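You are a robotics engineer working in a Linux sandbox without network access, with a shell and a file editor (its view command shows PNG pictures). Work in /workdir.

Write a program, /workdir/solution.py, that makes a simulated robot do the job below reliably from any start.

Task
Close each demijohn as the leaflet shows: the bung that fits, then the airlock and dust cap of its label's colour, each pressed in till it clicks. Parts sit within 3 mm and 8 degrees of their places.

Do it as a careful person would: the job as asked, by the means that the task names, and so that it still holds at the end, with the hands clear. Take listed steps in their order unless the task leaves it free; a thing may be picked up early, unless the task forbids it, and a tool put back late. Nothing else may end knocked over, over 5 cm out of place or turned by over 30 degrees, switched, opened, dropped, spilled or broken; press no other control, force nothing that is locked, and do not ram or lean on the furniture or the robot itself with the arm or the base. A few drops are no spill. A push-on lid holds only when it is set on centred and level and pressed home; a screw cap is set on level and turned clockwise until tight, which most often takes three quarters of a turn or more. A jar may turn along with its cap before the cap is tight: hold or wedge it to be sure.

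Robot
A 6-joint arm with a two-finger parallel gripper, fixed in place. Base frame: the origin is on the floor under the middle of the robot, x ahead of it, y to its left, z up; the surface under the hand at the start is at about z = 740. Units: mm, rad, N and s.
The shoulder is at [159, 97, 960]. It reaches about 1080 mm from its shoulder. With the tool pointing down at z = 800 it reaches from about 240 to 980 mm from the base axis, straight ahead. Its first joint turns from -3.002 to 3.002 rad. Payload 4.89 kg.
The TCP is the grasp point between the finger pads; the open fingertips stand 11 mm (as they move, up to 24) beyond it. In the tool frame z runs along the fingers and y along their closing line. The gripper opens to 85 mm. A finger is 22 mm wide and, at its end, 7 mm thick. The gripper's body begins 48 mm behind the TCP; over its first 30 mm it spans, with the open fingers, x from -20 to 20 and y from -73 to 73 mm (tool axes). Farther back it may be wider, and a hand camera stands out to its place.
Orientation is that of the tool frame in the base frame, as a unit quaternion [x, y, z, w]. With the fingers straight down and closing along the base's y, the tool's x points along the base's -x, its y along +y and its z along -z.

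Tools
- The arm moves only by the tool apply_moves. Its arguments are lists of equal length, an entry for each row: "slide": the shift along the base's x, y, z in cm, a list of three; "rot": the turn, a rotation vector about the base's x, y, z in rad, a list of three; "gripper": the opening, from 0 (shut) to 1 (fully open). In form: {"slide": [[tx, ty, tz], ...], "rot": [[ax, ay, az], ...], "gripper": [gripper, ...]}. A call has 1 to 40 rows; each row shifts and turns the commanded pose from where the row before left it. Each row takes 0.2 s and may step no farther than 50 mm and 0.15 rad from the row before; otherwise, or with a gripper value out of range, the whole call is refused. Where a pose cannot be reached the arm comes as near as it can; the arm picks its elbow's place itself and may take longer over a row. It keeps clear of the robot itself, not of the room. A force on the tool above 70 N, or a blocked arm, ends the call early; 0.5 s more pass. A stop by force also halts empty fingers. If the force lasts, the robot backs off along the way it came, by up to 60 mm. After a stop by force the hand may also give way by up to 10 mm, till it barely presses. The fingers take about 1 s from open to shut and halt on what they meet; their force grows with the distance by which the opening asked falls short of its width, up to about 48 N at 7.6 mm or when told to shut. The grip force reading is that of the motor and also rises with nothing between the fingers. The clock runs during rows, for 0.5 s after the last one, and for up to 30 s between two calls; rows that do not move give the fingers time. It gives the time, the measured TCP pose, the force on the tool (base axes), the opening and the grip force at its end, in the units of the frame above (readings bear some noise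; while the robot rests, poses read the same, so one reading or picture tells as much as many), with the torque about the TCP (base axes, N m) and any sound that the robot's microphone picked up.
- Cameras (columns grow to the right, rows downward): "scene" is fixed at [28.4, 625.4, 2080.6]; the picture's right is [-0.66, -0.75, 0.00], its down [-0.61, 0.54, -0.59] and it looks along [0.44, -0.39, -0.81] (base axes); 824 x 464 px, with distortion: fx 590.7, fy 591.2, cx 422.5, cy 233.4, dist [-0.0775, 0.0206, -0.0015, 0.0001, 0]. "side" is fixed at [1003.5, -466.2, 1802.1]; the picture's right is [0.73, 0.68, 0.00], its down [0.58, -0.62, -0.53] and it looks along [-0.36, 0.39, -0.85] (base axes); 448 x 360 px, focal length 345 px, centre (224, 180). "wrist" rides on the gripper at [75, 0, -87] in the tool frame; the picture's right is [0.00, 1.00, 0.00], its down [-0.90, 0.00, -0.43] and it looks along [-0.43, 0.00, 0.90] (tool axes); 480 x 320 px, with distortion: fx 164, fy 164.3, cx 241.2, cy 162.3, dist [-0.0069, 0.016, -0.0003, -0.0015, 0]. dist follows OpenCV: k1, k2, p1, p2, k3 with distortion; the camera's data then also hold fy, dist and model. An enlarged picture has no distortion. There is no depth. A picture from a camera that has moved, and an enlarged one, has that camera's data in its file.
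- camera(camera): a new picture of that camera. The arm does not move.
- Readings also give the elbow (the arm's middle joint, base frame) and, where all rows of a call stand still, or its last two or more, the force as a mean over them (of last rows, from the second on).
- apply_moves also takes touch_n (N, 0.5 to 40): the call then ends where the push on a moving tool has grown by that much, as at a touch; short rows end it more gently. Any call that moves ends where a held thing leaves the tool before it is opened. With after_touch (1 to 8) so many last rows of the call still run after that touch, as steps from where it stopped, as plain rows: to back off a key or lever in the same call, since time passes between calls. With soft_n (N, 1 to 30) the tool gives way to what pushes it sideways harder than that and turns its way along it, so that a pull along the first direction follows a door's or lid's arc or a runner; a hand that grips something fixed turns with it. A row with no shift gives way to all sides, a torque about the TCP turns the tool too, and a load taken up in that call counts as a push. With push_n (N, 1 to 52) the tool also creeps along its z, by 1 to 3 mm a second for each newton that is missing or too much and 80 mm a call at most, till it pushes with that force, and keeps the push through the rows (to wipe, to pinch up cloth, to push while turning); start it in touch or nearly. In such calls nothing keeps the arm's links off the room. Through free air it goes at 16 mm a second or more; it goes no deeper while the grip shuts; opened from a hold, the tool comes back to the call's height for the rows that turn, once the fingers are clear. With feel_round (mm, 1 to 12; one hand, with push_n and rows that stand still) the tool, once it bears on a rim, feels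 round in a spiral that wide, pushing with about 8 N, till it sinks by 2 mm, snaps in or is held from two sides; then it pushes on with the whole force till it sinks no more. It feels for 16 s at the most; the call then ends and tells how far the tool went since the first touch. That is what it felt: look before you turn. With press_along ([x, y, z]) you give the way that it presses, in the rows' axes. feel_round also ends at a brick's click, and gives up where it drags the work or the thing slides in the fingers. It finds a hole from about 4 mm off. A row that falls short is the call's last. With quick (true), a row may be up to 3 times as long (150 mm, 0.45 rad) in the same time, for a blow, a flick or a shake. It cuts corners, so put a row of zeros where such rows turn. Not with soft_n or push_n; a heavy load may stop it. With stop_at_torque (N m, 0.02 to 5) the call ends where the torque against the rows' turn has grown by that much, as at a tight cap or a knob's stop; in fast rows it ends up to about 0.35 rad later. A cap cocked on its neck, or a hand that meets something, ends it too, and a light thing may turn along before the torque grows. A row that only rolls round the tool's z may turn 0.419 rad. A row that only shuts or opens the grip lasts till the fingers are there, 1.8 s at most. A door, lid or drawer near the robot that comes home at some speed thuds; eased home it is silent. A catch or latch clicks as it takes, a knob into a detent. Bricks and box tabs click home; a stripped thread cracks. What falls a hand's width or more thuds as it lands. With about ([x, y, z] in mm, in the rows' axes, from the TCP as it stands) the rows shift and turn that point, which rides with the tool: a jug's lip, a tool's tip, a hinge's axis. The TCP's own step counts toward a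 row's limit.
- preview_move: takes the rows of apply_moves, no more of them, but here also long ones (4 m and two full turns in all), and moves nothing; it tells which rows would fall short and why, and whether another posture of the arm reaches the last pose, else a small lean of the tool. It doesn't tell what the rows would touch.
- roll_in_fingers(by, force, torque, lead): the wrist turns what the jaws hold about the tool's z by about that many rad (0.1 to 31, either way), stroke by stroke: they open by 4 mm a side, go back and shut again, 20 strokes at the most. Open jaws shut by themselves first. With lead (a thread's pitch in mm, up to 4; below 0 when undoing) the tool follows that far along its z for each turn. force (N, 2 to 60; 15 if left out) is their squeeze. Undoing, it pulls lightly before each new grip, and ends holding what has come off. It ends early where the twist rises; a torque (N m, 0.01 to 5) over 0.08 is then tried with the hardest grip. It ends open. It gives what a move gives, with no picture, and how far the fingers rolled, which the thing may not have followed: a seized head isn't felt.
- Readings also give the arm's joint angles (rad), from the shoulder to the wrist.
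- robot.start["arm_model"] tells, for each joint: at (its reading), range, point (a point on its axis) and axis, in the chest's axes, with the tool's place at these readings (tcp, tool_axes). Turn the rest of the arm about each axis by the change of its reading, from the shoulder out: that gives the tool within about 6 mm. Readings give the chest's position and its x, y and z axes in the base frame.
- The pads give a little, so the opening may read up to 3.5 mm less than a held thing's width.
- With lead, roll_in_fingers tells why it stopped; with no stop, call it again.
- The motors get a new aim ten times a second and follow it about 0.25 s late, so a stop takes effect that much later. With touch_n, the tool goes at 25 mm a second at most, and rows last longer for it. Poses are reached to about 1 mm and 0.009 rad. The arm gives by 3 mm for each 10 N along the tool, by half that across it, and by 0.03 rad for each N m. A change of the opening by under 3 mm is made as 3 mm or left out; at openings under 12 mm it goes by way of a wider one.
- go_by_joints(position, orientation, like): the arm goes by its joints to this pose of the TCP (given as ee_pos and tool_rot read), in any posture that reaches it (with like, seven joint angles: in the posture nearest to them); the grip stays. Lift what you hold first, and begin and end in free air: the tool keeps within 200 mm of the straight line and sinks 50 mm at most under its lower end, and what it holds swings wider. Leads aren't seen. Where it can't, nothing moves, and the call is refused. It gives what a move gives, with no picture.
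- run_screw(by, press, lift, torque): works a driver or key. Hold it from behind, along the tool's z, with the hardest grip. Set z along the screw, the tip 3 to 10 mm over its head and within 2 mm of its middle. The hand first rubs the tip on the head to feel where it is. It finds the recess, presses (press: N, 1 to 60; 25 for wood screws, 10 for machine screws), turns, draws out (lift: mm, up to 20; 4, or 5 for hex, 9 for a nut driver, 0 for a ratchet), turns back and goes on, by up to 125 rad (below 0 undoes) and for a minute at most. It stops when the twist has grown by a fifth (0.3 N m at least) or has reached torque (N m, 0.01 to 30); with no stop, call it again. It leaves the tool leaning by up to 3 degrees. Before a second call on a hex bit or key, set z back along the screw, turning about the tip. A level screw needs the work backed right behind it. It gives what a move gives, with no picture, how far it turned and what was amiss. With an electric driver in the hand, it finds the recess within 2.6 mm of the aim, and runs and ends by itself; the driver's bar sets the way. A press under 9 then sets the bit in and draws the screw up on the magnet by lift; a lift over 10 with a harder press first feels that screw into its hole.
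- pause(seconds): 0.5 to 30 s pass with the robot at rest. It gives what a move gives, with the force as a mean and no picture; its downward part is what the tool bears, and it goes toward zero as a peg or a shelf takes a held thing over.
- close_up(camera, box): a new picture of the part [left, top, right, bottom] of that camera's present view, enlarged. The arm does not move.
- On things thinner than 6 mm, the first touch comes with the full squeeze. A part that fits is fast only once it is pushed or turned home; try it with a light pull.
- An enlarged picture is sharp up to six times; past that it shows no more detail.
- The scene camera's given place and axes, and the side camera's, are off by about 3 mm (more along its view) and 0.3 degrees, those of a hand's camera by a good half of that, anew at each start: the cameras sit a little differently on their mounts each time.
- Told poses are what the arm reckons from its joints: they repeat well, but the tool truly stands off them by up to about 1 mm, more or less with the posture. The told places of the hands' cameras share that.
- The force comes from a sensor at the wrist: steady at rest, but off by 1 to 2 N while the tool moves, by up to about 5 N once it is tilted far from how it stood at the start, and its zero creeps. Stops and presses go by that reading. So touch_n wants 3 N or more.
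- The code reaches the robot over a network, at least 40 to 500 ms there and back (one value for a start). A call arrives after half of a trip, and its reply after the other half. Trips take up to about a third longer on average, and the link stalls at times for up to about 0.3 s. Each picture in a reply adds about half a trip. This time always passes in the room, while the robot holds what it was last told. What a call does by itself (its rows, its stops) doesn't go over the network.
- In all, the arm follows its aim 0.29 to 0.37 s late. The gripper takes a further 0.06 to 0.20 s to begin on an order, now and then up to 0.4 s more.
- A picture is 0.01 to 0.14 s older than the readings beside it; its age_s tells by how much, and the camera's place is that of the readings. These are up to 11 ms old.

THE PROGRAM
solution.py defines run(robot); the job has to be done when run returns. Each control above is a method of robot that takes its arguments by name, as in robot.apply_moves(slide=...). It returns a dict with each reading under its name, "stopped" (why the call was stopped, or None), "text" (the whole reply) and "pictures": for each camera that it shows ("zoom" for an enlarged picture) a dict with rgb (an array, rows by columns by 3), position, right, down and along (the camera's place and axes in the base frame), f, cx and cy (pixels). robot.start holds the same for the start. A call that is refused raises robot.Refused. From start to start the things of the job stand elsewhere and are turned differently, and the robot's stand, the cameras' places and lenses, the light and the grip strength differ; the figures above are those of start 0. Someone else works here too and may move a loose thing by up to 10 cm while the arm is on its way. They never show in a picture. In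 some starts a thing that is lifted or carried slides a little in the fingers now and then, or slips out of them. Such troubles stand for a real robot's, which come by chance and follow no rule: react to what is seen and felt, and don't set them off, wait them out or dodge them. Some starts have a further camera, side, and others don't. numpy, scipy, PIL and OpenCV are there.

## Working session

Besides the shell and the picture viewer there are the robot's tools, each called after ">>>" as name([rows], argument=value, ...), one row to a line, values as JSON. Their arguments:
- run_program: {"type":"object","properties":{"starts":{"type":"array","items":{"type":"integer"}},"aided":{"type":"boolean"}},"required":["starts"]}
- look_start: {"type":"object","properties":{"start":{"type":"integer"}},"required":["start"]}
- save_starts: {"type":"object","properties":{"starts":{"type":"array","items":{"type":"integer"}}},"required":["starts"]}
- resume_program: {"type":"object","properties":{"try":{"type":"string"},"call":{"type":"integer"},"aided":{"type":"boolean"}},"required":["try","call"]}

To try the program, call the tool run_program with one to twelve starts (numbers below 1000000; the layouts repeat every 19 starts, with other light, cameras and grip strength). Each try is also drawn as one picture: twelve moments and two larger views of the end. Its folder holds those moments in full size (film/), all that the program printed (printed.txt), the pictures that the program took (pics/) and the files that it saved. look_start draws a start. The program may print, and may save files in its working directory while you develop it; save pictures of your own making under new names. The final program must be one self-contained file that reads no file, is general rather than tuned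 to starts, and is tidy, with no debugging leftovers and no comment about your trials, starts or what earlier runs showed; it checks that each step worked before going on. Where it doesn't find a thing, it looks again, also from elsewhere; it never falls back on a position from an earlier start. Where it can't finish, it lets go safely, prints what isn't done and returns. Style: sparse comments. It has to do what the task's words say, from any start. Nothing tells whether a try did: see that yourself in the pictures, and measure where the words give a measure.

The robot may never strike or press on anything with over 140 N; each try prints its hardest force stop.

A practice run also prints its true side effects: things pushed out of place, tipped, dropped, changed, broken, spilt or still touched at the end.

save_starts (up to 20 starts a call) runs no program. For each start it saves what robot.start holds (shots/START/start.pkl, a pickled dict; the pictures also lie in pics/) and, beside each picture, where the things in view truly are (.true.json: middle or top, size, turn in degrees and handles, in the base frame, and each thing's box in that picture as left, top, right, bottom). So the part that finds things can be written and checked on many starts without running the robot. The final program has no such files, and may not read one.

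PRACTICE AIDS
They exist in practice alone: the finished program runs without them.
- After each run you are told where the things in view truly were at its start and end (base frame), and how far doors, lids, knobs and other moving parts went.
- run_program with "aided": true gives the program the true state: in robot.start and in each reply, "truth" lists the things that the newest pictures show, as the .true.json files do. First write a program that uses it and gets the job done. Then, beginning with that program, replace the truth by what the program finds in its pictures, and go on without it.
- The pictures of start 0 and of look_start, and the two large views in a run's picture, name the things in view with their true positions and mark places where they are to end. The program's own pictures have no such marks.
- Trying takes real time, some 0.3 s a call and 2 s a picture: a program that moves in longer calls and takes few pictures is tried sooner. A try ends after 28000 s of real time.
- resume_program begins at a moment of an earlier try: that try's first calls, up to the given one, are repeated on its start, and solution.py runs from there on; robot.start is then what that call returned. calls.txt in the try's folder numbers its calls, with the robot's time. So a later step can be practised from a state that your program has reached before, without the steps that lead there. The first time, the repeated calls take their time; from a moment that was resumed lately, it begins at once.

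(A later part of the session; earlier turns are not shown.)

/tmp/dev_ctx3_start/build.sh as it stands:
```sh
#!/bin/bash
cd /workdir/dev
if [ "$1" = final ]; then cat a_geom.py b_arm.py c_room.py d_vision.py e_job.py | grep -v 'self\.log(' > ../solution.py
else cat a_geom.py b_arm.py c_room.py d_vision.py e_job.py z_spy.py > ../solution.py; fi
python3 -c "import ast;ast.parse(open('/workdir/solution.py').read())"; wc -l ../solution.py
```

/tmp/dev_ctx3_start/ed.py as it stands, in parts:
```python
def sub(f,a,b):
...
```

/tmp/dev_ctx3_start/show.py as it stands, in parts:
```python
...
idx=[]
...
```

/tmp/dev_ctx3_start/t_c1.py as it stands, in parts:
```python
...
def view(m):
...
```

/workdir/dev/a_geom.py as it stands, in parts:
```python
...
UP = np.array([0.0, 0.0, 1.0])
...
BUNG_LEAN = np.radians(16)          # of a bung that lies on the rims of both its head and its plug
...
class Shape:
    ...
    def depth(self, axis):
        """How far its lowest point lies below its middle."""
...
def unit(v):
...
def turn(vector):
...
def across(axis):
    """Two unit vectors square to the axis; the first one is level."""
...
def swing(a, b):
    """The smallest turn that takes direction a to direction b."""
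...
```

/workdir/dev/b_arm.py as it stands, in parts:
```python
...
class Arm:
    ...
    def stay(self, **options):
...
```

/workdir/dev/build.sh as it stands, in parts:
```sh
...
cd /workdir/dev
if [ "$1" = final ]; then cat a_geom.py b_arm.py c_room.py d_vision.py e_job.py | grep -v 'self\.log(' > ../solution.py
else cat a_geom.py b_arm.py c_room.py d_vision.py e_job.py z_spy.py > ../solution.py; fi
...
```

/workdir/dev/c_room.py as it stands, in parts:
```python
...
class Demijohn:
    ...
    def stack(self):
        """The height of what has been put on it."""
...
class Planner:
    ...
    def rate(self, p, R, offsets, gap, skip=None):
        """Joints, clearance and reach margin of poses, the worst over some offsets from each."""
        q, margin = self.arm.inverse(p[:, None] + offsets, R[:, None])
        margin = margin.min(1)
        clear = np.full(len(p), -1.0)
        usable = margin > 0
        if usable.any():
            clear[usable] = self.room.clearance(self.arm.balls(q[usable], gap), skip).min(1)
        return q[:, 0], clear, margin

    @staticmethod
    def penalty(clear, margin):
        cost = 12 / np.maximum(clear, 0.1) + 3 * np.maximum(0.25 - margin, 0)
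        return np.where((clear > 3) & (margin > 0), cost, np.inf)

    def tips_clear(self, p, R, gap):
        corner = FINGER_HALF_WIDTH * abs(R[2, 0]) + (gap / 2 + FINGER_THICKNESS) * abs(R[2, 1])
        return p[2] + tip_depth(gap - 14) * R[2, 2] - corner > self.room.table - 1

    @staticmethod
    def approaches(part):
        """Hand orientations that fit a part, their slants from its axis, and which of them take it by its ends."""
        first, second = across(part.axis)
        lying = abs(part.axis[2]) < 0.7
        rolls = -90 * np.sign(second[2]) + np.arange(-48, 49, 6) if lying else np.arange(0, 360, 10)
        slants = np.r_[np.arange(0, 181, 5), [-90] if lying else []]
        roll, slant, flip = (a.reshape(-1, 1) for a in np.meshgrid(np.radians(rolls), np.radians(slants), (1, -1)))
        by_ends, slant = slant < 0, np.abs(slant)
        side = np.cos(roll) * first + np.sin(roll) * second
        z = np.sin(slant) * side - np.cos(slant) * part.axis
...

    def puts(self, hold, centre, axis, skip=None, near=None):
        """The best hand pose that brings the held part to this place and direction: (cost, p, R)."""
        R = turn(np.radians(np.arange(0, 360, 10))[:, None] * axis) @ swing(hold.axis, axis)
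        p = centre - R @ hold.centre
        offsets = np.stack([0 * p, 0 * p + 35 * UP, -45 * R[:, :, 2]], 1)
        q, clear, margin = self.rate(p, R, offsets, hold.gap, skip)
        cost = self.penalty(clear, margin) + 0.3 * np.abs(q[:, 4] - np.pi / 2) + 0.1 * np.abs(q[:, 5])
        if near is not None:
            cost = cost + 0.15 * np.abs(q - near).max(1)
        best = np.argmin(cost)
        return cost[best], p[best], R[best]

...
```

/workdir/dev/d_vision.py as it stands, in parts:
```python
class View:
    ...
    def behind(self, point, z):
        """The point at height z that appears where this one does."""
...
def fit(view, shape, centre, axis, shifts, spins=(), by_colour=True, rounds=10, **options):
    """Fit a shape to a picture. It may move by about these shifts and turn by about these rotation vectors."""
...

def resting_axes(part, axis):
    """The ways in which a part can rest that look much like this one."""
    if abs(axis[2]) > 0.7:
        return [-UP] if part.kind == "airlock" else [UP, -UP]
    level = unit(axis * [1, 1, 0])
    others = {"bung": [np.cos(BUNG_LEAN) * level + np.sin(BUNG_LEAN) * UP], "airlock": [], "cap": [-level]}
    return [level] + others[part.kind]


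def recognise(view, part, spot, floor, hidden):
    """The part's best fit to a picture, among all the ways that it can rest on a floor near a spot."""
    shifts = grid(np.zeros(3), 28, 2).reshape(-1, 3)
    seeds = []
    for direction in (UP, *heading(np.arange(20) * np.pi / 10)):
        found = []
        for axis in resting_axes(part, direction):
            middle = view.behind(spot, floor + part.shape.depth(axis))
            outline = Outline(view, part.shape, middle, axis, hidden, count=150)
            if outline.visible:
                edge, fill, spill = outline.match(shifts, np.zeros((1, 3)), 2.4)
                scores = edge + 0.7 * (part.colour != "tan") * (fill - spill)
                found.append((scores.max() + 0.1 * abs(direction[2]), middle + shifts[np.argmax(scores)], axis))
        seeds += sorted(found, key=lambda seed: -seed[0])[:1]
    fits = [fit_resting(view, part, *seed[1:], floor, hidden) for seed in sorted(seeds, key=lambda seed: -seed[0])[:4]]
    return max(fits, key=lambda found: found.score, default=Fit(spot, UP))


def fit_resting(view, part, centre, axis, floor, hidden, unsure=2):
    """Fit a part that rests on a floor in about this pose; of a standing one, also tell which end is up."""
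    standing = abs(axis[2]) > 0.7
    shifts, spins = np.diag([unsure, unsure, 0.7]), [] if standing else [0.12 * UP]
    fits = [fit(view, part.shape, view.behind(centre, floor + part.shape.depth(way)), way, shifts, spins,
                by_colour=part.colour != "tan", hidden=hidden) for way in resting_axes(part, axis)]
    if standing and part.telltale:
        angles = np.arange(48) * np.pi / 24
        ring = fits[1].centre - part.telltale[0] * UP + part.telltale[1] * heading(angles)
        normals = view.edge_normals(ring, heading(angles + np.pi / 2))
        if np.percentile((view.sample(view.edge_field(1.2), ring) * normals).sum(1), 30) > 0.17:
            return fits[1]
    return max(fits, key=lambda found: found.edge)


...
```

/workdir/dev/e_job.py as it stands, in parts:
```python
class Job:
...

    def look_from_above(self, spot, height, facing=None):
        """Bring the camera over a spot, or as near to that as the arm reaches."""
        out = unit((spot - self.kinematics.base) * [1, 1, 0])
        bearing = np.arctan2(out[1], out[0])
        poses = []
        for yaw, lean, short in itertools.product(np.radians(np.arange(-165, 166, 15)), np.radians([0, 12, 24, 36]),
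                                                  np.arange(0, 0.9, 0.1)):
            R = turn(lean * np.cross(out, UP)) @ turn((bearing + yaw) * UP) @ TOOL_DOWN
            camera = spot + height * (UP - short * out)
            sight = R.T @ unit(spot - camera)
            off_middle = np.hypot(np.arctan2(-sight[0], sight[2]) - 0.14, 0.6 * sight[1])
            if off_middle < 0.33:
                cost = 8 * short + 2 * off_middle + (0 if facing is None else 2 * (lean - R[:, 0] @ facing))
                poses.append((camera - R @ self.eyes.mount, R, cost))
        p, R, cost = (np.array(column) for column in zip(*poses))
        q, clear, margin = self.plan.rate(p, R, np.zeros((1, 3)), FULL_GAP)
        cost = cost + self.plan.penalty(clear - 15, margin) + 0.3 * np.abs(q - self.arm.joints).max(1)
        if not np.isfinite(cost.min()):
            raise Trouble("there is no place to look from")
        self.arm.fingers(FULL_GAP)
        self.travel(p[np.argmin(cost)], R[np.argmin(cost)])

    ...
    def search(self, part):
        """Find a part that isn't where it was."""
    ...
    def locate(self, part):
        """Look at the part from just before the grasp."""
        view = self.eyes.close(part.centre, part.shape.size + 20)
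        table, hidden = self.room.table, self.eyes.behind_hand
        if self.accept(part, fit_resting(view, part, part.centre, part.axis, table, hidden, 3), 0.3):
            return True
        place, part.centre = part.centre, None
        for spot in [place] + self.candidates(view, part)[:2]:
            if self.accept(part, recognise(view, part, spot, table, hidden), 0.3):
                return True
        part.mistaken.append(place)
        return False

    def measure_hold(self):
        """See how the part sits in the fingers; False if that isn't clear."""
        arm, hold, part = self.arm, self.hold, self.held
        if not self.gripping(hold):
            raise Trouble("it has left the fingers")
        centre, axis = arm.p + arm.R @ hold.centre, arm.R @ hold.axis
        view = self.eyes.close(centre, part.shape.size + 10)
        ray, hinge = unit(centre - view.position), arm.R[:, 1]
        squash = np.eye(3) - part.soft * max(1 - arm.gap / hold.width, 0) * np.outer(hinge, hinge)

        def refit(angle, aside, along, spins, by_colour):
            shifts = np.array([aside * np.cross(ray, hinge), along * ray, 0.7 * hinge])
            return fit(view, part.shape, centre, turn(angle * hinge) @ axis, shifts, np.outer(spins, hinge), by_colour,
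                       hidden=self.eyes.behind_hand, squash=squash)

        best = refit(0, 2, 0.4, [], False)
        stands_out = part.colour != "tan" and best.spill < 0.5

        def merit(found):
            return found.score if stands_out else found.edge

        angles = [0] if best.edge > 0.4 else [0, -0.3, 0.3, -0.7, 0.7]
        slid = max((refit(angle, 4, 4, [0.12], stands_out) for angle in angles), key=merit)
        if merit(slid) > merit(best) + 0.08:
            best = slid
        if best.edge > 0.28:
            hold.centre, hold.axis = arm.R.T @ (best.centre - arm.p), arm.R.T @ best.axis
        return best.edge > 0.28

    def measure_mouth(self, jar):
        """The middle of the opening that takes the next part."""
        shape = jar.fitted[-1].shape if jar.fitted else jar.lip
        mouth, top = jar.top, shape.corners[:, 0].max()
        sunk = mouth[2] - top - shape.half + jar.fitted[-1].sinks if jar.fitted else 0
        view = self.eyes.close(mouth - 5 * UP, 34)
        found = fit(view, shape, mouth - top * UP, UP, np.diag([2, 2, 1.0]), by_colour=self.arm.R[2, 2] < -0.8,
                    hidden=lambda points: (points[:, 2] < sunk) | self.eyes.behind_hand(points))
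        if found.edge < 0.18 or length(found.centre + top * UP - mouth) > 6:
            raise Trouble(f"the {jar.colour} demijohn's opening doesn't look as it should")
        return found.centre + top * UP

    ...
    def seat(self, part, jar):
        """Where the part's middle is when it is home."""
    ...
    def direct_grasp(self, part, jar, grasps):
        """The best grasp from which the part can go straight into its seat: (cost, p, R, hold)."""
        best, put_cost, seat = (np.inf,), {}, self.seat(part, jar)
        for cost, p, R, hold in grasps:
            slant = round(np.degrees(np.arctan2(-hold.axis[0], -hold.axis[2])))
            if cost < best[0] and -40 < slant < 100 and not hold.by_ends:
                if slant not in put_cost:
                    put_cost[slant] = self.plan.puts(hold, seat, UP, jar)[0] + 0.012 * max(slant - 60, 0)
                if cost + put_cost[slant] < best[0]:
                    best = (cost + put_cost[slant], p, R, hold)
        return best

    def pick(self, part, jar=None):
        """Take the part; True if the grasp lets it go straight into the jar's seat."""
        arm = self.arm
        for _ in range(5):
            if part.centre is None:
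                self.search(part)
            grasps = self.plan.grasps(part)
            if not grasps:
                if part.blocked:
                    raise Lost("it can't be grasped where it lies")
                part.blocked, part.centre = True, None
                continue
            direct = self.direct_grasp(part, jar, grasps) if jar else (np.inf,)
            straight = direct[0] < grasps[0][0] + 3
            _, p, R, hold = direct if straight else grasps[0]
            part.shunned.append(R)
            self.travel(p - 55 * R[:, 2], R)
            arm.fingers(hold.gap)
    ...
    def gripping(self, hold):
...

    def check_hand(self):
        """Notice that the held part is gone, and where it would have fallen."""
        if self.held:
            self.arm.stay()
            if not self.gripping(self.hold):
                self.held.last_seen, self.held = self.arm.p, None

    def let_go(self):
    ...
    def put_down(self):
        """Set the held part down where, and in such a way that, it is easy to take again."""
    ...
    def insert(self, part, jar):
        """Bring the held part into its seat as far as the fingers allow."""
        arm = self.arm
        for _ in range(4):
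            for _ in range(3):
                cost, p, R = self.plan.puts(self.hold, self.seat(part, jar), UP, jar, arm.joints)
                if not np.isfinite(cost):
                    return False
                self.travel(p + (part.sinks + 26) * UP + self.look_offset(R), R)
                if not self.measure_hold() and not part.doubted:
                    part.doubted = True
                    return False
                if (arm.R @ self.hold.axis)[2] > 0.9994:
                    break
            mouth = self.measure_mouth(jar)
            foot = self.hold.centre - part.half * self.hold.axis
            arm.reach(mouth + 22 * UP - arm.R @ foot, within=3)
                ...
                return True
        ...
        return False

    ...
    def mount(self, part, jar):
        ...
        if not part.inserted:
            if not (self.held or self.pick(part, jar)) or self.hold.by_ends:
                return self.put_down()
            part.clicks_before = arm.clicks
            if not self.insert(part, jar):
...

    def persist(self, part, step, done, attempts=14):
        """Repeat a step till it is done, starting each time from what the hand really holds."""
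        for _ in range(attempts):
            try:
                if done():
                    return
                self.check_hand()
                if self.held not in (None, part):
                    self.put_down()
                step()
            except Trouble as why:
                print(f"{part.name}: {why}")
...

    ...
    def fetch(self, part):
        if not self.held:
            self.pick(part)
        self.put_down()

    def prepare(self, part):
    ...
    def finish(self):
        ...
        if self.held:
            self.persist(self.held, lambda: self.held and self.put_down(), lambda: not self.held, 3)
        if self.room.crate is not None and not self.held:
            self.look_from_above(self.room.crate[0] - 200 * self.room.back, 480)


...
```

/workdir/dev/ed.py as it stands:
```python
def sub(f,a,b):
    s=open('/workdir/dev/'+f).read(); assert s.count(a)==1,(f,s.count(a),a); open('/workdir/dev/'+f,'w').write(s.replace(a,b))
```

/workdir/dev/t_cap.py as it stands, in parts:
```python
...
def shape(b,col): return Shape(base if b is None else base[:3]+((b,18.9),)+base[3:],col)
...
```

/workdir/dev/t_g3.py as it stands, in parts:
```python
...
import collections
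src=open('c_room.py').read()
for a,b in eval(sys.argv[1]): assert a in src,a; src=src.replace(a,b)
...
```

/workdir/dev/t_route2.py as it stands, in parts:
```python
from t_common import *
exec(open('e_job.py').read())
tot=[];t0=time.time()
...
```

```bash
cd /workdir/dev; cp e_job.py old2_e_job.py; cat ed.py; cat > /tmp/p1.py <<'EOF'
import sys; sys.path.insert(0,'/workdir/dev')
from ed import sub
sub('c_room.py','''    def puts(self, hold, centre, axis, skip=None, near=None):
        """The best hand pose that brings the held part to this place and direction: (cost, p, R)."""
        R = turn(np.radians(np.arange(0, 360, 10))[:, None] * axis) @ swing(hold.axis, axis)
        p = centre - R @ hold.centre
        offsets = np.stack([0 * p, 0 * p + 35 * UP, -45 * R[:, :, 2]], 1)
        q, clear, margin = self.rate(p, R, offsets, hold.gap, skip)
''','''    @staticmethod
    def look_offset(R):
        """A level step aside that shows the camera both the held part and what lies below it."""
        return -unit((R[..., 0] + R[..., 2]) * [1, 1, 0]) * np.where(R[..., 2, 2:] < -0.8, 40, 25)

    def puts(self, hold, centre, axis, skip=None, near=None, look=False):
        """The best hand pose that brings the held part to this place and direction: (cost, p, R)."""
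        R = turn(np.radians(np.arange(0, 360, 10))[:, None] * axis) @ swing(hold.axis, axis)
        p = centre - R @ hold.centre
        offsets = [0 * p, 0 * p + 35 * UP, -45 * R[:, :, 2]] + [46 * UP + self.look_offset(R)] * look
        q, clear, margin = self.rate(p, R, np.stack(offsets, 1), hold.gap, skip)
''')
sub('e_job.py','''    @staticmethod
    def look_offset(R):
        """A level step aside that shows the camera both the held part and what lies below it."""
        return -unit((R[:, 0] + R[:, 2]) * [1, 1, 0]) * (40 if R[2, 2] < -0.8 else 25)

''','')
sub('e_job.py','self.plan.puts(self.hold, self.seat(part, jar), UP, jar, arm.joints)','self.plan.puts(self.hold, self.seat(part, jar), UP, jar, arm.joints, look=True)')
sub('e_job.py','* UP + self.look_offset(R), R)','* UP + self.plan.look_offset(R), R)')
sub('e_job.py','self.plan.puts(hold, seat, UP, jar)[0]','self.plan.puts(hold, seat, UP, jar, look=True)[0]')
sub('e_job.py','''            if not (self.held or self.pick(part, jar)) or self.hold.by_ends:
                return self.put_down()
''','''            if not self.pick(part, jar):
                return self.put_down()
''')
sub('e_job.py','''        """Repeat a step till it is done, starting each time from what the hand really holds."""
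        for _ in range(attempts):
            try:
                if done():
                    return
                self.check_hand()
                if self.held not in (None, part):
                    self.put_down()
                step()
''','''        """Repeat a step till it is done, starting each time with an empty hand."""
        for _ in range(attempts):
            try:
                if done():
                    return
                self.empty_hand()
                step()
''')
sub('e_job.py','''    def check_hand(self):
        """Notice that the held part is gone, and where it would have fallen."""
        if self.held:
            self.arm.stay()
            if not self.gripping(self.hold):
                self.held.last_seen, self.held = self.arm.p, None
''','''    def empty_hand(self):
        """Put down what is held, or notice that it is gone and where it would have fallen."""
        if self.held:
            self.arm.stay()
            if self.gripping(self.hold):
                self.put_down()
            else:
                self.held.last_seen, self.held = self.arm.p, None
''')
sub('e_job.py','''        if not self.held:
            self.pick(part)
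        self.put_down()
''','''        self.pick(part)
        self.put_down()
''')
sub('e_job.py','''            self.persist(self.held, lambda: self.held and self.put_down(), lambda: not self.held, 3)
''','''            self.persist(self.held, self.empty_hand, lambda: not self.held, 3)
''')
# cap on its edge
sub('e_job.py','''    def look_from_above(self, spot, height, facing=None):
        """Bring the camera over a spot, or as near to that as the arm reaches."""
''','''    def look_from_above(self, spot, height, facing=None, aside=0):
        """Bring the camera over a spot, or as near to that as the arm reaches."""
''')
sub('e_job.py','camera = spot + height * (UP - short * out)','camera = spot + aside + height * (UP - short * out)')
sub('e_job.py','''        """Look at the part from just before the grasp."""
''','''        """Look closely at where the part is thought to be; False if it is gone."""
''')
sub('e_job.py','''    def measure_hold(self):
''','''    def look_aslant(self, cap):
        """A cap on its edge shows which end is open only when it is seen from one side."""
        inward = cap.axis * np.sign(cap.axis @ (self.kinematics.base - cap.centre))
        with contextlib.suppress(Trouble):
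            self.look_from_above(cap.centre, 190, aside=95 * inward)
            self.locate(cap)

    def measure_hold(self):
''')
sub('e_job.py','''        for _ in range(5):
            if part.centre is None:
                self.search(part)
''','''        for _ in range(5):
            if part.centre is not None and part.kind == "cap" and abs(part.axis[2]) < 0.7:
                self.look_aslant(part)
            if part.centre is None:
                self.search(part)
                continue
''')
sub('d_vision.py','''    others = {"bung": [np.cos(BUNG_LEAN) * level + np.sin(BUNG_LEAN) * UP], "airlock": [], "cap": [-level]}
    return [level] + others[part.kind]
''','''    if part.kind == "bung":
        return [level, np.cos(BUNG_LEAN) * level + np.sin(BUNG_LEAN) * UP]
    return [level, -level] if part.kind == "cap" and abs(sight @ level) > 0.3 else [level]
''')
sub('d_vision.py','''def resting_axes(part, axis):
    """The ways in which a part can rest that look much like this one."""
''','''def resting_axes(part, axis, sight):
    """The ways of resting that look much like this one, and that this line of sight can tell from it."""
''')
sub('d_vision.py','for axis in resting_axes(part, direction):','for axis in resting_axes(part, direction, unit(spot - view.position)):')
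sub('d_vision.py','''    fits = [fit(view, part.shape, view.behind(centre, floor + part.shape.depth(way)), way, shifts, spins,
                by_colour=part.colour != "tan", hidden=hidden) for way in resting_axes(part, axis)]
''','''    ways = resting_axes(part, axis, unit(centre - view.position))
    fits = [fit(view, part.shape, view.behind(centre, floor + part.shape.depth(way)), way, shifts, spins,
                by_colour=part.colour != "tan", hidden=hidden) for way in ways]
''')
sub('e_job.py','''        found = fit(view, shape, mouth - top * UP, UP, np.diag([2, 2, 1.0]), by_colour=self.arm.R[2, 2] < -0.8,
''','''        ray = unit(mouth - view.position)
        shifts = np.array([*across(ray), ray]) * [[2], [2], [0.8]]
        found = fit(view, shape, mouth - top * UP, UP, shifts, by_colour=self.arm.R[2, 2] < -0.8,
''')
EOF
python3 /tmp/p1.py; grep -n "check_hand\|look_offset" *.py | grep -v "^old\|^last"
```

```text
def sub(f,a,b):
    s=open('/workdir/dev/'+f).read(); assert s.count(a)==1,(f,s.count(a),a); open('/workdir/dev/'+f,'w').write(s.replace(a,b))
c_room.py:228:    def look_offset(R):
c_room.py:236:        offsets = [0 * p, 0 * p + 35 * UP, -45 * R[:, :, 2]] + [46 * UP + self.look_offset(R)] * look
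e_job.py:431:                self.travel(p + (part.sinks + 26) * UP + self.plan.look_offset(R), R)
t_route.py:14:                _,pp,pR=P.puts(hold,J.seat(p,jar),UP,jar,start); goal=K.inverse(pp+(p.sinks+26)*UP+J.look_offset(pR),pR)[0]
t_route2.py:14:                _,pp,pR=P.puts(hold,J.seat(p,jar),UP,jar,start); goal=K.inverse(pp+(p.sinks+26)*UP+J.look_offset(pR),pR)[0]
```

```bash
cd /workdir/dev; cat > /tmp/p2.py <<'EOF'
import sys; sys.path.insert(0,'/workdir/dev')
from ed import sub
sub('e_job.py','''            if part.centre is not None and part.kind == "cap" and abs(part.axis[2]) < 0.7:
                self.look_aslant(part)
            if part.centre is None:
                self.search(part)
                continue
''','''            if part.centre is None:
                self.search(part)
            if part.kind == "cap" and abs(part.axis[2]) < 0.7 and not self.look_aslant(part):
                continue
''')
sub('e_job.py','''        """A cap on its edge shows which end is open only when it is seen from one side."""
''','''        """A cap on its edge shows which end is open only when it is seen from one side; False if it is gone."""
''')
sub('e_job.py','''            self.locate(cap)
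''','''            self.locate(cap)
        return cap.centre is not None
''')
EOF
python3 /tmp/p2.py; ./build.sh final; python3 lint.py; ./build.sh; cat lg.sh; cd ..; grep -l leant runs/021*/texts.txt; ls runs | tail -14
```

```text
1578 ../solution.py
unused []
1668 ../solution.py
#!/bin/bash
# condensed logs
for r in "$@"; do echo "== $r"; grep -E 'DROP|TRUE MOVE|>>|SEARCH|felt|fetching|put down|left the tool|reject.*e0\.[3-9]|ERR.* ([5-9]|[0-9][0-9]+)\.[0-9]deg' /workdir/runs/$r/log.txt | grep -vE 'reject.*e0\.[0-2]|airlock.*(179|180)\.[0-9]deg' | cut -c1-${W:-170}; done
020_start22
020_start31
021_start113
021_start114
021_start119
021_start120
021_start126
021_start128
021_start129
021_start131
021_start136
021_start141
021_start149
021_start156
```

>>> run_program(starts=[131,119], aided=true)

```text
start 131: the program ran to its end; ended at 744 s after 299 calls; force stops 0; side effects: none; picture: runs/022_start131/film.png
truly, at the start (base frame, mm): rubber bung middle [618.0, 3.0, 755.0], turned 42.0 degrees; cork bung middle [783.0, 306.0, 755.0], turned -82.0 degrees; silicone bung middle [624.0, 78.0, 755.0], turned 97.0 degrees; red airlock middle [931.0, -55.0, 756.0], turned -140.0 degrees; yellow airlock middle [675.0, -171.0, 756.0], turned 43.0 degrees; blue airlock middle [653.0, -83.0, 756.0], turned 0.0 degrees; red dust cap middle [647.0, 226.0, 747.0], turned -21.0 degrees; yellow dust cap middle [813.0, 400.0, 747.0], turned 98.0 degrees; blue dust cap middle [912.0, 75.0, 747.0], turned 162.0 degrees
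truly, at the end (base frame, mm): rubber bung middle [795.0, 175.0, 936.0], turned 112.0 degrees; cork bung middle [794.0, 50.0, 936.0], turned -32.0 degrees; silicone bung middle [794.0, -75.0, 936.0], turned 88.0 degrees; red airlock middle [795.0, 175.0, 966.0], turned 90.0 degrees; yellow airlock middle [794.0, 50.0, 966.0], turned 92.0 degrees; blue airlock middle [794.0, -75.0, 966.0], turned 64.0 degrees; red dust cap middle [795.0, 175.0, 999.0], turned 9.0 degrees; yellow dust cap middle [794.0, 50.0, 999.0], turned 118.0 degrees; blue dust cap middle [794.0, -75.0, 999.0], turned -137.0 degrees; demijohn carrier middle [794.0, 50.0, 838.0], turned -90.0 degrees
all three demijohns are closed
calls 299 pics 61 cpu 118

start 119: the program ran to its end; ended at 751 s after 306 calls; force stops 0; side effects: none; picture: runs/022_start119/film.png
truly, at the start (base frame, mm): rubber bung middle [428.0, -225.0, 755.0], turned -8.0 degrees; cork bung middle [652.0, -353.0, 755.0], turned 84.0 degrees; silicone bung middle [236.0, -479.0, 755.0], turned 53.0 degrees; red airlock middle [112.0, -659.0, 756.0], turned -93.0 degrees; yellow airlock middle [509.0, -752.0, 756.0], turned -85.0 degrees; blue airlock middle [177.0, -585.0, 756.0], turned 74.0 degrees; red dust cap middle [761.0, -498.0, 747.0], turned 104.0 degrees; yellow dust cap middle [450.0, -444.0, 747.0], turned 128.0 degrees; blue dust cap middle [600.0, -632.0, 747.0], turned -81.0 degrees
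truly, at the end (base frame, mm): rubber bung middle [474.0, -580.0, 936.0], turned -30.0 degrees; cork bung middle [386.0, -668.0, 936.0], turned 53.0 degrees; silicone bung middle [297.0, -756.0, 936.0], turned 59.0 degrees; red airlock middle [474.0, -580.0, 966.0], turned 27.0 degrees; yellow airlock middle [386.0, -668.0, 966.0], turned 171.0 degrees; blue airlock middle [297.0, -756.0, 966.0], turned 10.0 degrees; red dust cap middle [642.0, -759.0, 747.0], turned 180.0 degrees; yellow dust cap middle [386.0, -668.0, 999.0], turned 147.0 degrees; blue dust cap middle [297.0, -756.0, 999.0], turned -42.0 degrees; demijohn carrier middle [386.0, -668.0, 838.0], turned -135.0 degrees
yellow airlock: the move was stopped (stopped in row 40: the held thing left the tool; the commanded pose is now the measured one)
red dust cap: the move was stopped (stopped in row 19: the held thing left the tool; the commanded pose is now the measured one)
red dust cap: it can't be grasped where it lies
red dust cap: it can't be grasped where it lies
not done: red dust cap
calls 306 pics 64 cpu 106
```

```bash
cd /workdir; grep -n -A60 "picked red dust cap" runs/022_start119/log.txt | cut -c1-220 | head -80; python3 dev/show.py 022_start119 list | tail -15
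```

```text
122:[296 p59 t723.7] picked red dust cap straight True hold [-0.  -0.  18.7] [ 0.  0. -1.] gap 37.5 39.5
123-[297 p59 t728.5] HEARD thud STOP stopped in row 19: the held thing left the tool; the commanded pose is now the measured one gap 31.6 at [543.2, -677.0, 1055.5] F [0.2, 0.2, 0.1]
124->> red dust cap: the move was stopped (stopped in row 19: the held thing left the tool; the commanded pose is now the measured one)
125-[298 p59 t729.9] SEARCH red dust cap [ 543.3 -677.1 1056.2]
126-[301 p59 t735.4] TRUE MOVE red dust cap [761.0, -498.0, 747.0] [642.0, -759.0, 747.0] 180
127-[302 p61 t735.4] accept red dust cap e0.58 f0.94 s0.00 x0.31 [ 642.  -758.9  747.1] [ 0.  0. -1.] ERR [-0.   0.1  0.1] 0.0deg
128-[302 p61 t735.4] SEARCH red dust cap [ 642.  -758.9  747.1]
129-[305 p63 t744.0] accept red dust cap e0.61 f0.97 s0.00 x0.30 [ 642.6 -759.4  747.2] [ 0.  0. -1.] ERR [ 0.6 -0.4  0.2] 0.0deg
130->> red dust cap: it can't be grasped where it lies
131->> red dust cap: it can't be grasped where it lies
132->> not done: red dust cap
133->> calls 306 pics 64 cpu 106
0:2:neck 1:4:neck 2:6:neck 3:8:neck 4:10:wide 5:11:far 6:12:far 7:13:far 8:14:far 9:15:far 10:16:far 11:17:far 12:19:wide 13:20:far 14:21:far 15:23:wide 16:24:far 17:26:wide 18:27:far 19:28:far 20:29:far 21:31:wide 22:33:wide 23:34:wide 24:35:wide 25:37:bare 26:45:locate 27:51:hold 28:58:locate 29:64:hold 30:71:locate 31:77:hold 32:78:mouth 33:97:locate 34:103:hold 35:104:mouth 36:121:locate 37:127:hold 38:128:mouth 39:150:locate 40:157:hold 41:158:mouth 42:169:locate 43:178:wide 44:179:far 45:182:locate 46:188:hold 47:194:locate 48:201:hold 49:202:mouth 50:213:locate 51:220:hold 52:221:mouth 53:236:locate 54:243:hold 55:244:mouth 56:265:locate 57:271:hold 58:272:mouth 59:292:locate 60:301:wide 61:302:far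 62:304:wide 63:305:far
```

View /workdir/runs/022_start119/film.png

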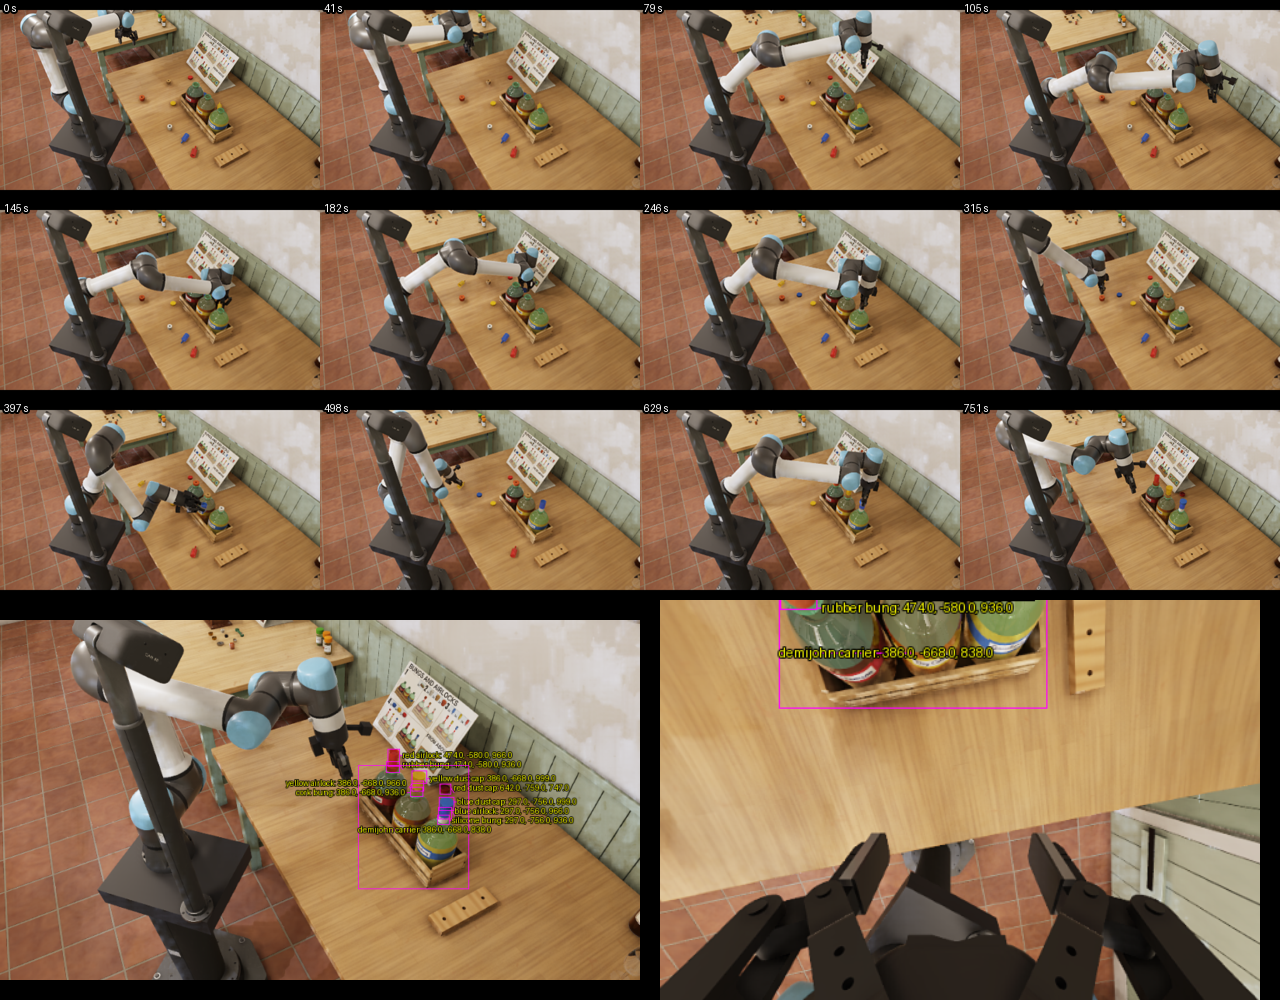

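```bash
cd /workdir; for r in $(ls runs | grep -E '^0(1[0-9]|2[0-9])_'); do if [ -f runs/$r/log.txt ] && grep -q "left the tool" runs/$r/log.txt; then echo "== $r $(grep -c DROP runs/$r/log.txt) $(grep -E 'not done|all three' runs/$r/log.txt)"; grep -E "calibrated" runs/$r/log.txt | tail -1 | cut -c1-120; grep -E "HEARD.*left the tool|TRUE MOVE" runs/$r/log.txt | sed 's/STOP stopped in//; s/the held thing left the tool; the commanded pose is now the measured one//' | cut -c1-150; fi; done; ls runs | wc -l; ls runs | tr '\n' ' '
```

```text
== 013_start3 0 >> not done: blue dust cap
[43 p24 t111.0] calibrated [-0.4 -1.4 -2.4] table 739.6 crate [694.7  -0.6 739.6] pitch [124.7 124.9]
[195 p43 t478.2] HEARD thud  row 15:  gap 31.7 at [805.7, 20.7, 1002.6] F [0.3, 1.3, 0.0]
[199 p43 t484.7] TRUE MOVE blue dust cap [792.0, 283.0, 747.0] [831.0, 61.0, 747.0] 180
[208 p46 t502.1] HEARD thud  row 8:  gap 32.0 at [793.1, -83.2, 1005.4] F [0.3, 0.6, -0.3]
[212 p46 t508.6] TRUE MOVE blue dust cap [831.0, 61.0, 747.0] [803.0, -69.0, 747.0] 180
[265 p59 t674.1] HEARD thud  row 9:  gap 32.0 at [657.1, 324.6, 945.9] F [0.2, 0.6, 0.8]
[269 p59 t681.0] TRUE MOVE blue dust cap [396.0, 421.0, 747.0] [636.0, 380.0, 747.0] 180
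[375 p83 t1017.5] HEARD thud  row 19:  gap 32.0 at [788.9, 51.8, 1155.8] F [0.2, 0.0, 1.2]
[379 p83 t1024.3] TRUE MOVE blue dust cap [394.0, 419.0, 747.0] [813.0, 96.0, 747.0] 180
== 014_start0 7 >> not done: silicone bung, blue airlock, blue dust cap
[43 p26 t110.7] calibrated [ 1.2  1.2 -2.5] table 740.9 crate [695.5 -49.7 740.9] pitch [125.  124.9]
[93 p38 t238.6] TRUE MOVE silicone bung [570.0, 106.0, 755.0] [517.0, -11.0, 754.0] 90
[204 p99 t507.6] TRUE MOVE cork bung [806.0, 86.0, 755.0] [982.0, 37.0, 755.0] 180
[297 p133 t724.8] TRUE MOVE red airlock [931.0, -111.0, 756.0] [985.0, -101.0, 756.0] 90
[306 p136 t747.6] HEARD thud  row 17:  gap 0.0 at [839.1, 233.5, 875.0] F [-1.2, -1.1, 0.2]
[310 p136 t755.9] TRUE MOVE red airlock [985.0, -101.0, 756.0] [904.0, 283.0, 756.0] 90
[354 p144 t869.4] TRUE MOVE yellow airlock [474.0, -381.0, 756.0] [353.0, -55.0, 756.0] 90
[414 p169 t1013.4] TRUE MOVE red dust cap [734.0, 215.0, 747.0] [934.0, 156.0, 747.0] 180
[435 p174 t1064.8] HEARD None  row 25:  gap 31.4 at [361.3, 464.4, 812.0] F [-1.1, 0.1, 1.9]
[439 p174 t1073.3] TRUE MOVE red dust cap [396.0, 430.0, 747.0] [434.0, 447.0, 747.0] 0
[478 p180 t1155.2] TRUE MOVE yellow dust cap [505.0, 224.0, 747.0] [507.0, 214.0, 747.0] 0
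== 014_start17 6 >> not done: rubber bung, silicone bung, red airlock, red dust cap, yellow airlock, yellow dust cap, blue airlock, blue dust cap
[46 p29 t112.8] calibrated [ 1.3 -3.2 -3. ] table 740.0 crate [794.9  48.9 740. ] pitch [125.  125.5]
[58 p30 t142.7] TRUE MOVE red airlock [931.0, -55.0, 756.0] [1075.0, -197.0, 756.0] 90
[85 p35 t213.2] TRUE MOVE blue dust cap [912.0, 75.0, 747.0] [888.0, 64.0, 747.0] 180
[95 p38 t240.7] HEARD None  row 8:  gap 32.0 at [852.8, 170.5, 962.0] F [-0.4, 0.3, -0.1]
[99 p38 t248.4] TRUE MOVE blue dust cap [888.0, 64.0, 747.0] [969.0, 150.0, 747.0] 180
[180 p73 t437.7] TRUE MOVE silicone bung [624.0, 78.0, 755.0] [579.0, 192.0, 754.0] 90
[229 p89 t535.3] HEARD None  row 33:  gap 23.1 at [539.9, 106.6, 834.6] F [-0.8, 0.3, -1.0]
[242 p90 t565.4] TRUE MOVE cork bung [783.0, 306.0, 755.0] [706.0, 303.0, 755.0] 180
[344 p128 t801.6] TRUE MOVE yellow airlock [675.0, -171.0, 756.0] [758.0, -209.0, 756.0] 90
== 015_start0 6 >> not done: rubber bung, red airlock, red dust cap, yellow airlock, yellow dust cap
[44 p27 t121.7] calibrated [ 1.2  1.3 -2.5] table 740.8 crate [695.5 -49.6 740.8] pitch [125.  124.9]
[56 p28 t155.0] TRUE MOVE silicone bung [570.0, 106.0, 755.0] [537.0, -157.0, 754.0] 90
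[60 p30 t166.2] TRUE MOVE blue airlock [508.0, -219.0, 756.0] [457.0, -159.0, 756.0] 90
[150 p59 t394.5] TRUE MOVE cork bung [806.0, 86.0, 755.0] [822.0, -70.0, 755.0] 0
[269 p110 t691.1] TRUE MOVE blue airlock [457.0, -159.0, 756.0] [567.0, -219.0, 756.0] 90
[305 p116 t780.6] TRUE MOVE yellow airlock [474.0, -381.0, 756.0] [401.0, -417.0, 756.0] 90
[315 p119 t810.8] HEARD thud  row 23:  gap 0.0 at [566.0, -46.8, 947.3] F [-1.6, 0.6, 0.6]
[490 p214 t1228.0] TRUE MOVE blue dust cap [765.0, 300.0, 747.0] [822.0, 103.0, 747.0] 180
== 015_start8 9 >> all three demijohns are closed
[39 p22 t113.0] calibrated [ 0.6 -0.4 -4.4] table 740.1 crate [526.3 455.9 740.1] pitch [124.7 125.1]
[51 p23 t144.9] TRUE MOVE silicone bung [231.0, 799.0, 755.0] [778.0, 657.0, 754.0] 90
[91 p29 t253.0] TRUE MOVE rubber bung [198.0, 680.0, 755.0] [445.0, 726.0, 759.0] 90
[171 p47 t468.1] TRUE MOVE cork bung [222.0, 568.0, 755.0] [509.0, 260.0, 755.0] 0
[181 p50 t495.9] TRUE MOVE blue airlock [552.0, 218.0, 756.0] [623.0, 229.0, 756.0] 90
[212 p54 t577.8] TRUE MOVE blue airlock [623.0, 229.0, 756.0] [490.0, 334.0, 756.0] 90
[256 p62 t694.2] TRUE MOVE red airlock [435.0, 360.0, 756.0] [487.0, 376.0, 756.0] 90
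[306 p70 t827.8] TRUE MOVE yellow airlock [595.0, 75.0, 756.0] [678.0, 300.0, 756.0] 90
[356 p79 t950.5] TRUE MOVE blue dust cap [356.0, 425.0, 747.0] [622.0, 205.0, 759.0] 91
[402 p90 t1113.1] HEARD None  row 34:  gap 32.0 at [667.8, 10.5, 834.1] F [0.3, 1.3, 0.0]
[459 p99 t1252.7] TRUE MOVE red dust cap [338.0, 610.0, 747.0] [341.0, 626.0, 747.0] 0
[497 p105 t1339.8] TRUE MOVE yellow dust cap [366.0, 307.0, 747.0] [488.0, 365.0, 747.0] 180
== 016_start9 0 >> all three demijohns are closed
[38 p21 t108.5] calibrated [ 2.  -0.9 -3.5] table 739.9 crate [ 491.6 -490.8  739.9] pitch [124.7 125.1]
[137 p33 t342.6] TRUE MOVE blue airlock [256.0, -383.0, 756.0] [305.0, -457.0, 756.0] 90
[169 p40 t423.9] HEARD thud  row 26:  gap 0.0 at [467.3, -655.3, 1016.0] F [-1.8, 0.2, 1.2]
[173 p40 t432.2] TRUE MOVE red airlock [125.0, -668.0, 756.0] [356.0, -727.0, 756.0] 90
[198 p46 t497.3] HEARD None  row 5:  gap 0.0 at [550.0, -128.0, 803.1] F [-1.5, 1.0, 1.4]
[202 p46 t505.6] TRUE MOVE red airlock [591.0, -137.0, 756.0] [569.0, -133.0, 756.0] 90
== 020_start1 0 >> not done: yellow dust cap
[40 p23 t109.1] calibrated [-1.8 -1.3 -1.6] table 740.4 crate [745.5 100.3 740.4] pitch [124.8 125.2]
[213 p45 t500.4] HEARD thud  row 9:  gap 31.2 at [705.6, 449.0, 1037.3] F [0.7, -1.1, -1.2]
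[217 p45 t506.8] TRUE MOVE yellow dust cap [742.0, 466.0, 747.0] [871.0, 244.0, 759.0] 91
== 020_start11 0 >> all three demijohns are closed
[42 p25 t118.7] calibrated [ 0.6 -0.6 -0.1] table 740.2 crate [ 563.  -491.7  740.2] pitch [124.5 125. ]
[242 p50 t577.5] HEARD None  row 5:  gap 31.2 at [740.0, -254.1, 804.1] F [0.5, -0.1, -1.1]
[246 p50 t585.1] TRUE MOVE yellow dust cap [740.0, -254.0, 747.0] [747.0, -265.0, 747.0] 0
== 020_start12 0 >> all three demijohns are closed
[42 p25 t103.6] calibrated [ 1.6 -0.7 -2.6] table 740.0 crate [694.9   0.  740. ] pitch [124.9 125.2]
[150 p38 t338.5] HEARD thud  row 31:  gap 0.0 at [453.2, 400.6, 930.2] F [0.8, 1.0, 0.5]
[154 p38 t345.3] TRUE MOVE red airlock [852.0, -143.0, 756.0] [712.0, 523.0, 756.0] 90
[245 p52 t539.0] TRUE MOVE yellow dust cap [470.0, 141.0, 747.0] [392.0, 115.0, 747.0] 0
== 021_start113 0 >> all three demijohns are closed
[42 p25 t111.2] calibrated [ 0.6  1.1 -0.3] table 739.9 crate [456.  597.7 739.9] pitch [124.7 125.2]
[102 p32 t239.7] HEARD None  row 3:  gap 25.2 at [314.9, 490.7, 773.9] F [0.2, -0.6, 0.5]
== 021_start119 0 >> not done: yellow dust cap
[43 p26 t123.5] calibrated [-0.6 -1.4 -0.1] table 740.4 crate [ 385.7 -668.   740.4] pitch [124.8 124.9]
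[72 p30 t199.1] TRUE MOVE silicone bung [236.0, -479.0, 755.0] [289.0, -485.0, 753.0] 74
[126 p38 t329.9] HEARD None  row 3:  gap 37.5 at [427.9, -224.3, 773.2] F [0.2, -0.2, 0.2]
[174 p44 t446.4] HEARD thud  row 38:  gap 0.0 at [311.0, -567.3, 982.2] F [0.9, 0.7, 1.4]
[178 p44 t455.6] TRUE MOVE yellow airlock [586.0, -168.0, 756.0] [230.0, -539.0, 756.0] 90
[253 p56 t632.8] HEARD thud  row 20:  gap 32.5 at [278.0, -593.4, 1035.3] F [0.0, 0.2, -0.1]
[257 p56 t639.0] TRUE MOVE yellow dust cap [450.0, -444.0, 747.0] [284.0, -596.0, 747.0] 180
[266 p59 t667.3] HEARD thud  row 17:  gap 31.6 at [404.0, -512.7, 958.0] F [0.8, -0.4, -0.9]
[270 p59 t673.7] TRUE MOVE yellow dust cap [284.0, -596.0, 747.0] [329.0, -558.0, 747.0] 180
[279 p62 t698.4] HEARD None  row 26:  gap 31.6 at [564.5, -255.2, 826.2] F [-0.5, 1.2, 1.8]
[283 p62 t705.4] TRUE MOVE yellow dust cap [329.0, -558.0, 747.0] [432.0, -377.0, 747.0] 180
[409 p96 t1128.0] HEARD None  row 6:  gap 31.6 at [416.5, -393.4, 809.4] F [0.4, -0.7, -0.3]
== 021_start126 0 >> all three demijohns are closed
[45 p28 t129.6] calibrated [ 0.3 -1.6  1.1] table 740.6 crate [695.1  -0.2 740.6] pitch [124.8 125. ]
[54 p29 t157.1] HEARD thud  row 8:  gap 33.5 at [817.3, 161.4, 926.2] F [-0.3, 0.4, -0.3]
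[58 p29 t164.0] TRUE MOVE rubber bung [734.0, 330.0, 755.0] [760.0, 277.0, 755.0] 180
== 021_start149 0 >> all three demijohns are closed
[43 p26 t107.2] calibrated [ 0.6  0.  -0.9] table 740.1 crate [695.5   0.3 740.1] pitch [124.9 124.9]
[57 p32 t139.8] TRUE MOVE yellow airlock [509.0, -271.0, 756.0] [515.0, -361.0, 756.0] 90
[166 p49 t363.6] HEARD thud  row 32:  gap 0.0 at [566.6, -116.1, 950.0] F [2.5, -2.0, -3.0]
[170 p49 t372.5] TRUE MOVE blue airlock [629.0, -382.0, 756.0] [521.0, -48.0, 756.0] 90
== 022_start119 0 >> not done: red dust cap
[42 p25 t128.3] calibrated [-0.6 -1.4 -0.3] table 740.3 crate [ 385.7 -668.   740.3] pitch [124.8 124.9]
[174 p42 t444.3] HEARD thud  row 40:  gap 0.0 at [309.7, -563.7, 1018.1] F [0.3, 0.6, 1.5]
[178 p42 t453.9] TRUE MOVE yellow airlock [586.0, -168.0, 756.0] [305.0, -532.0, 756.0] 90
[297 p59 t728.5] HEARD thud  row 19:  gap 31.6 at [543.2, -677.0, 1055.5] F [0.2, 0.2, 0.1]
[301 p59 t735.4] TRUE MOVE red dust cap [761.0, -498.0, 747.0] [642.0, -759.0, 747.0] 180
52
002_start15 003_start16 004_start16 005_start16 006_start14 006_start16 008_start14 008_start16 009_start14 009_start16 010_start14 011_start14 012_start14 012_start3 013_start14 013_start3 014_start0 014_start17 014_start5 014_start8 015_start0 015_start17 015_start5 015_start8 016_start1 016_start2 016_start4 016_start6 016_start7 016_start9 020_start1 020_start10 020_start11 020_start12 020_start13 020_start18 020_start22 020_start31 021_start113 021_start114 021_start119 021_start120 021_start126 021_start128 021_start129 021_start131 021_start136 021_start141 021_start149 021_start156 022_start119 022_start131 
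```

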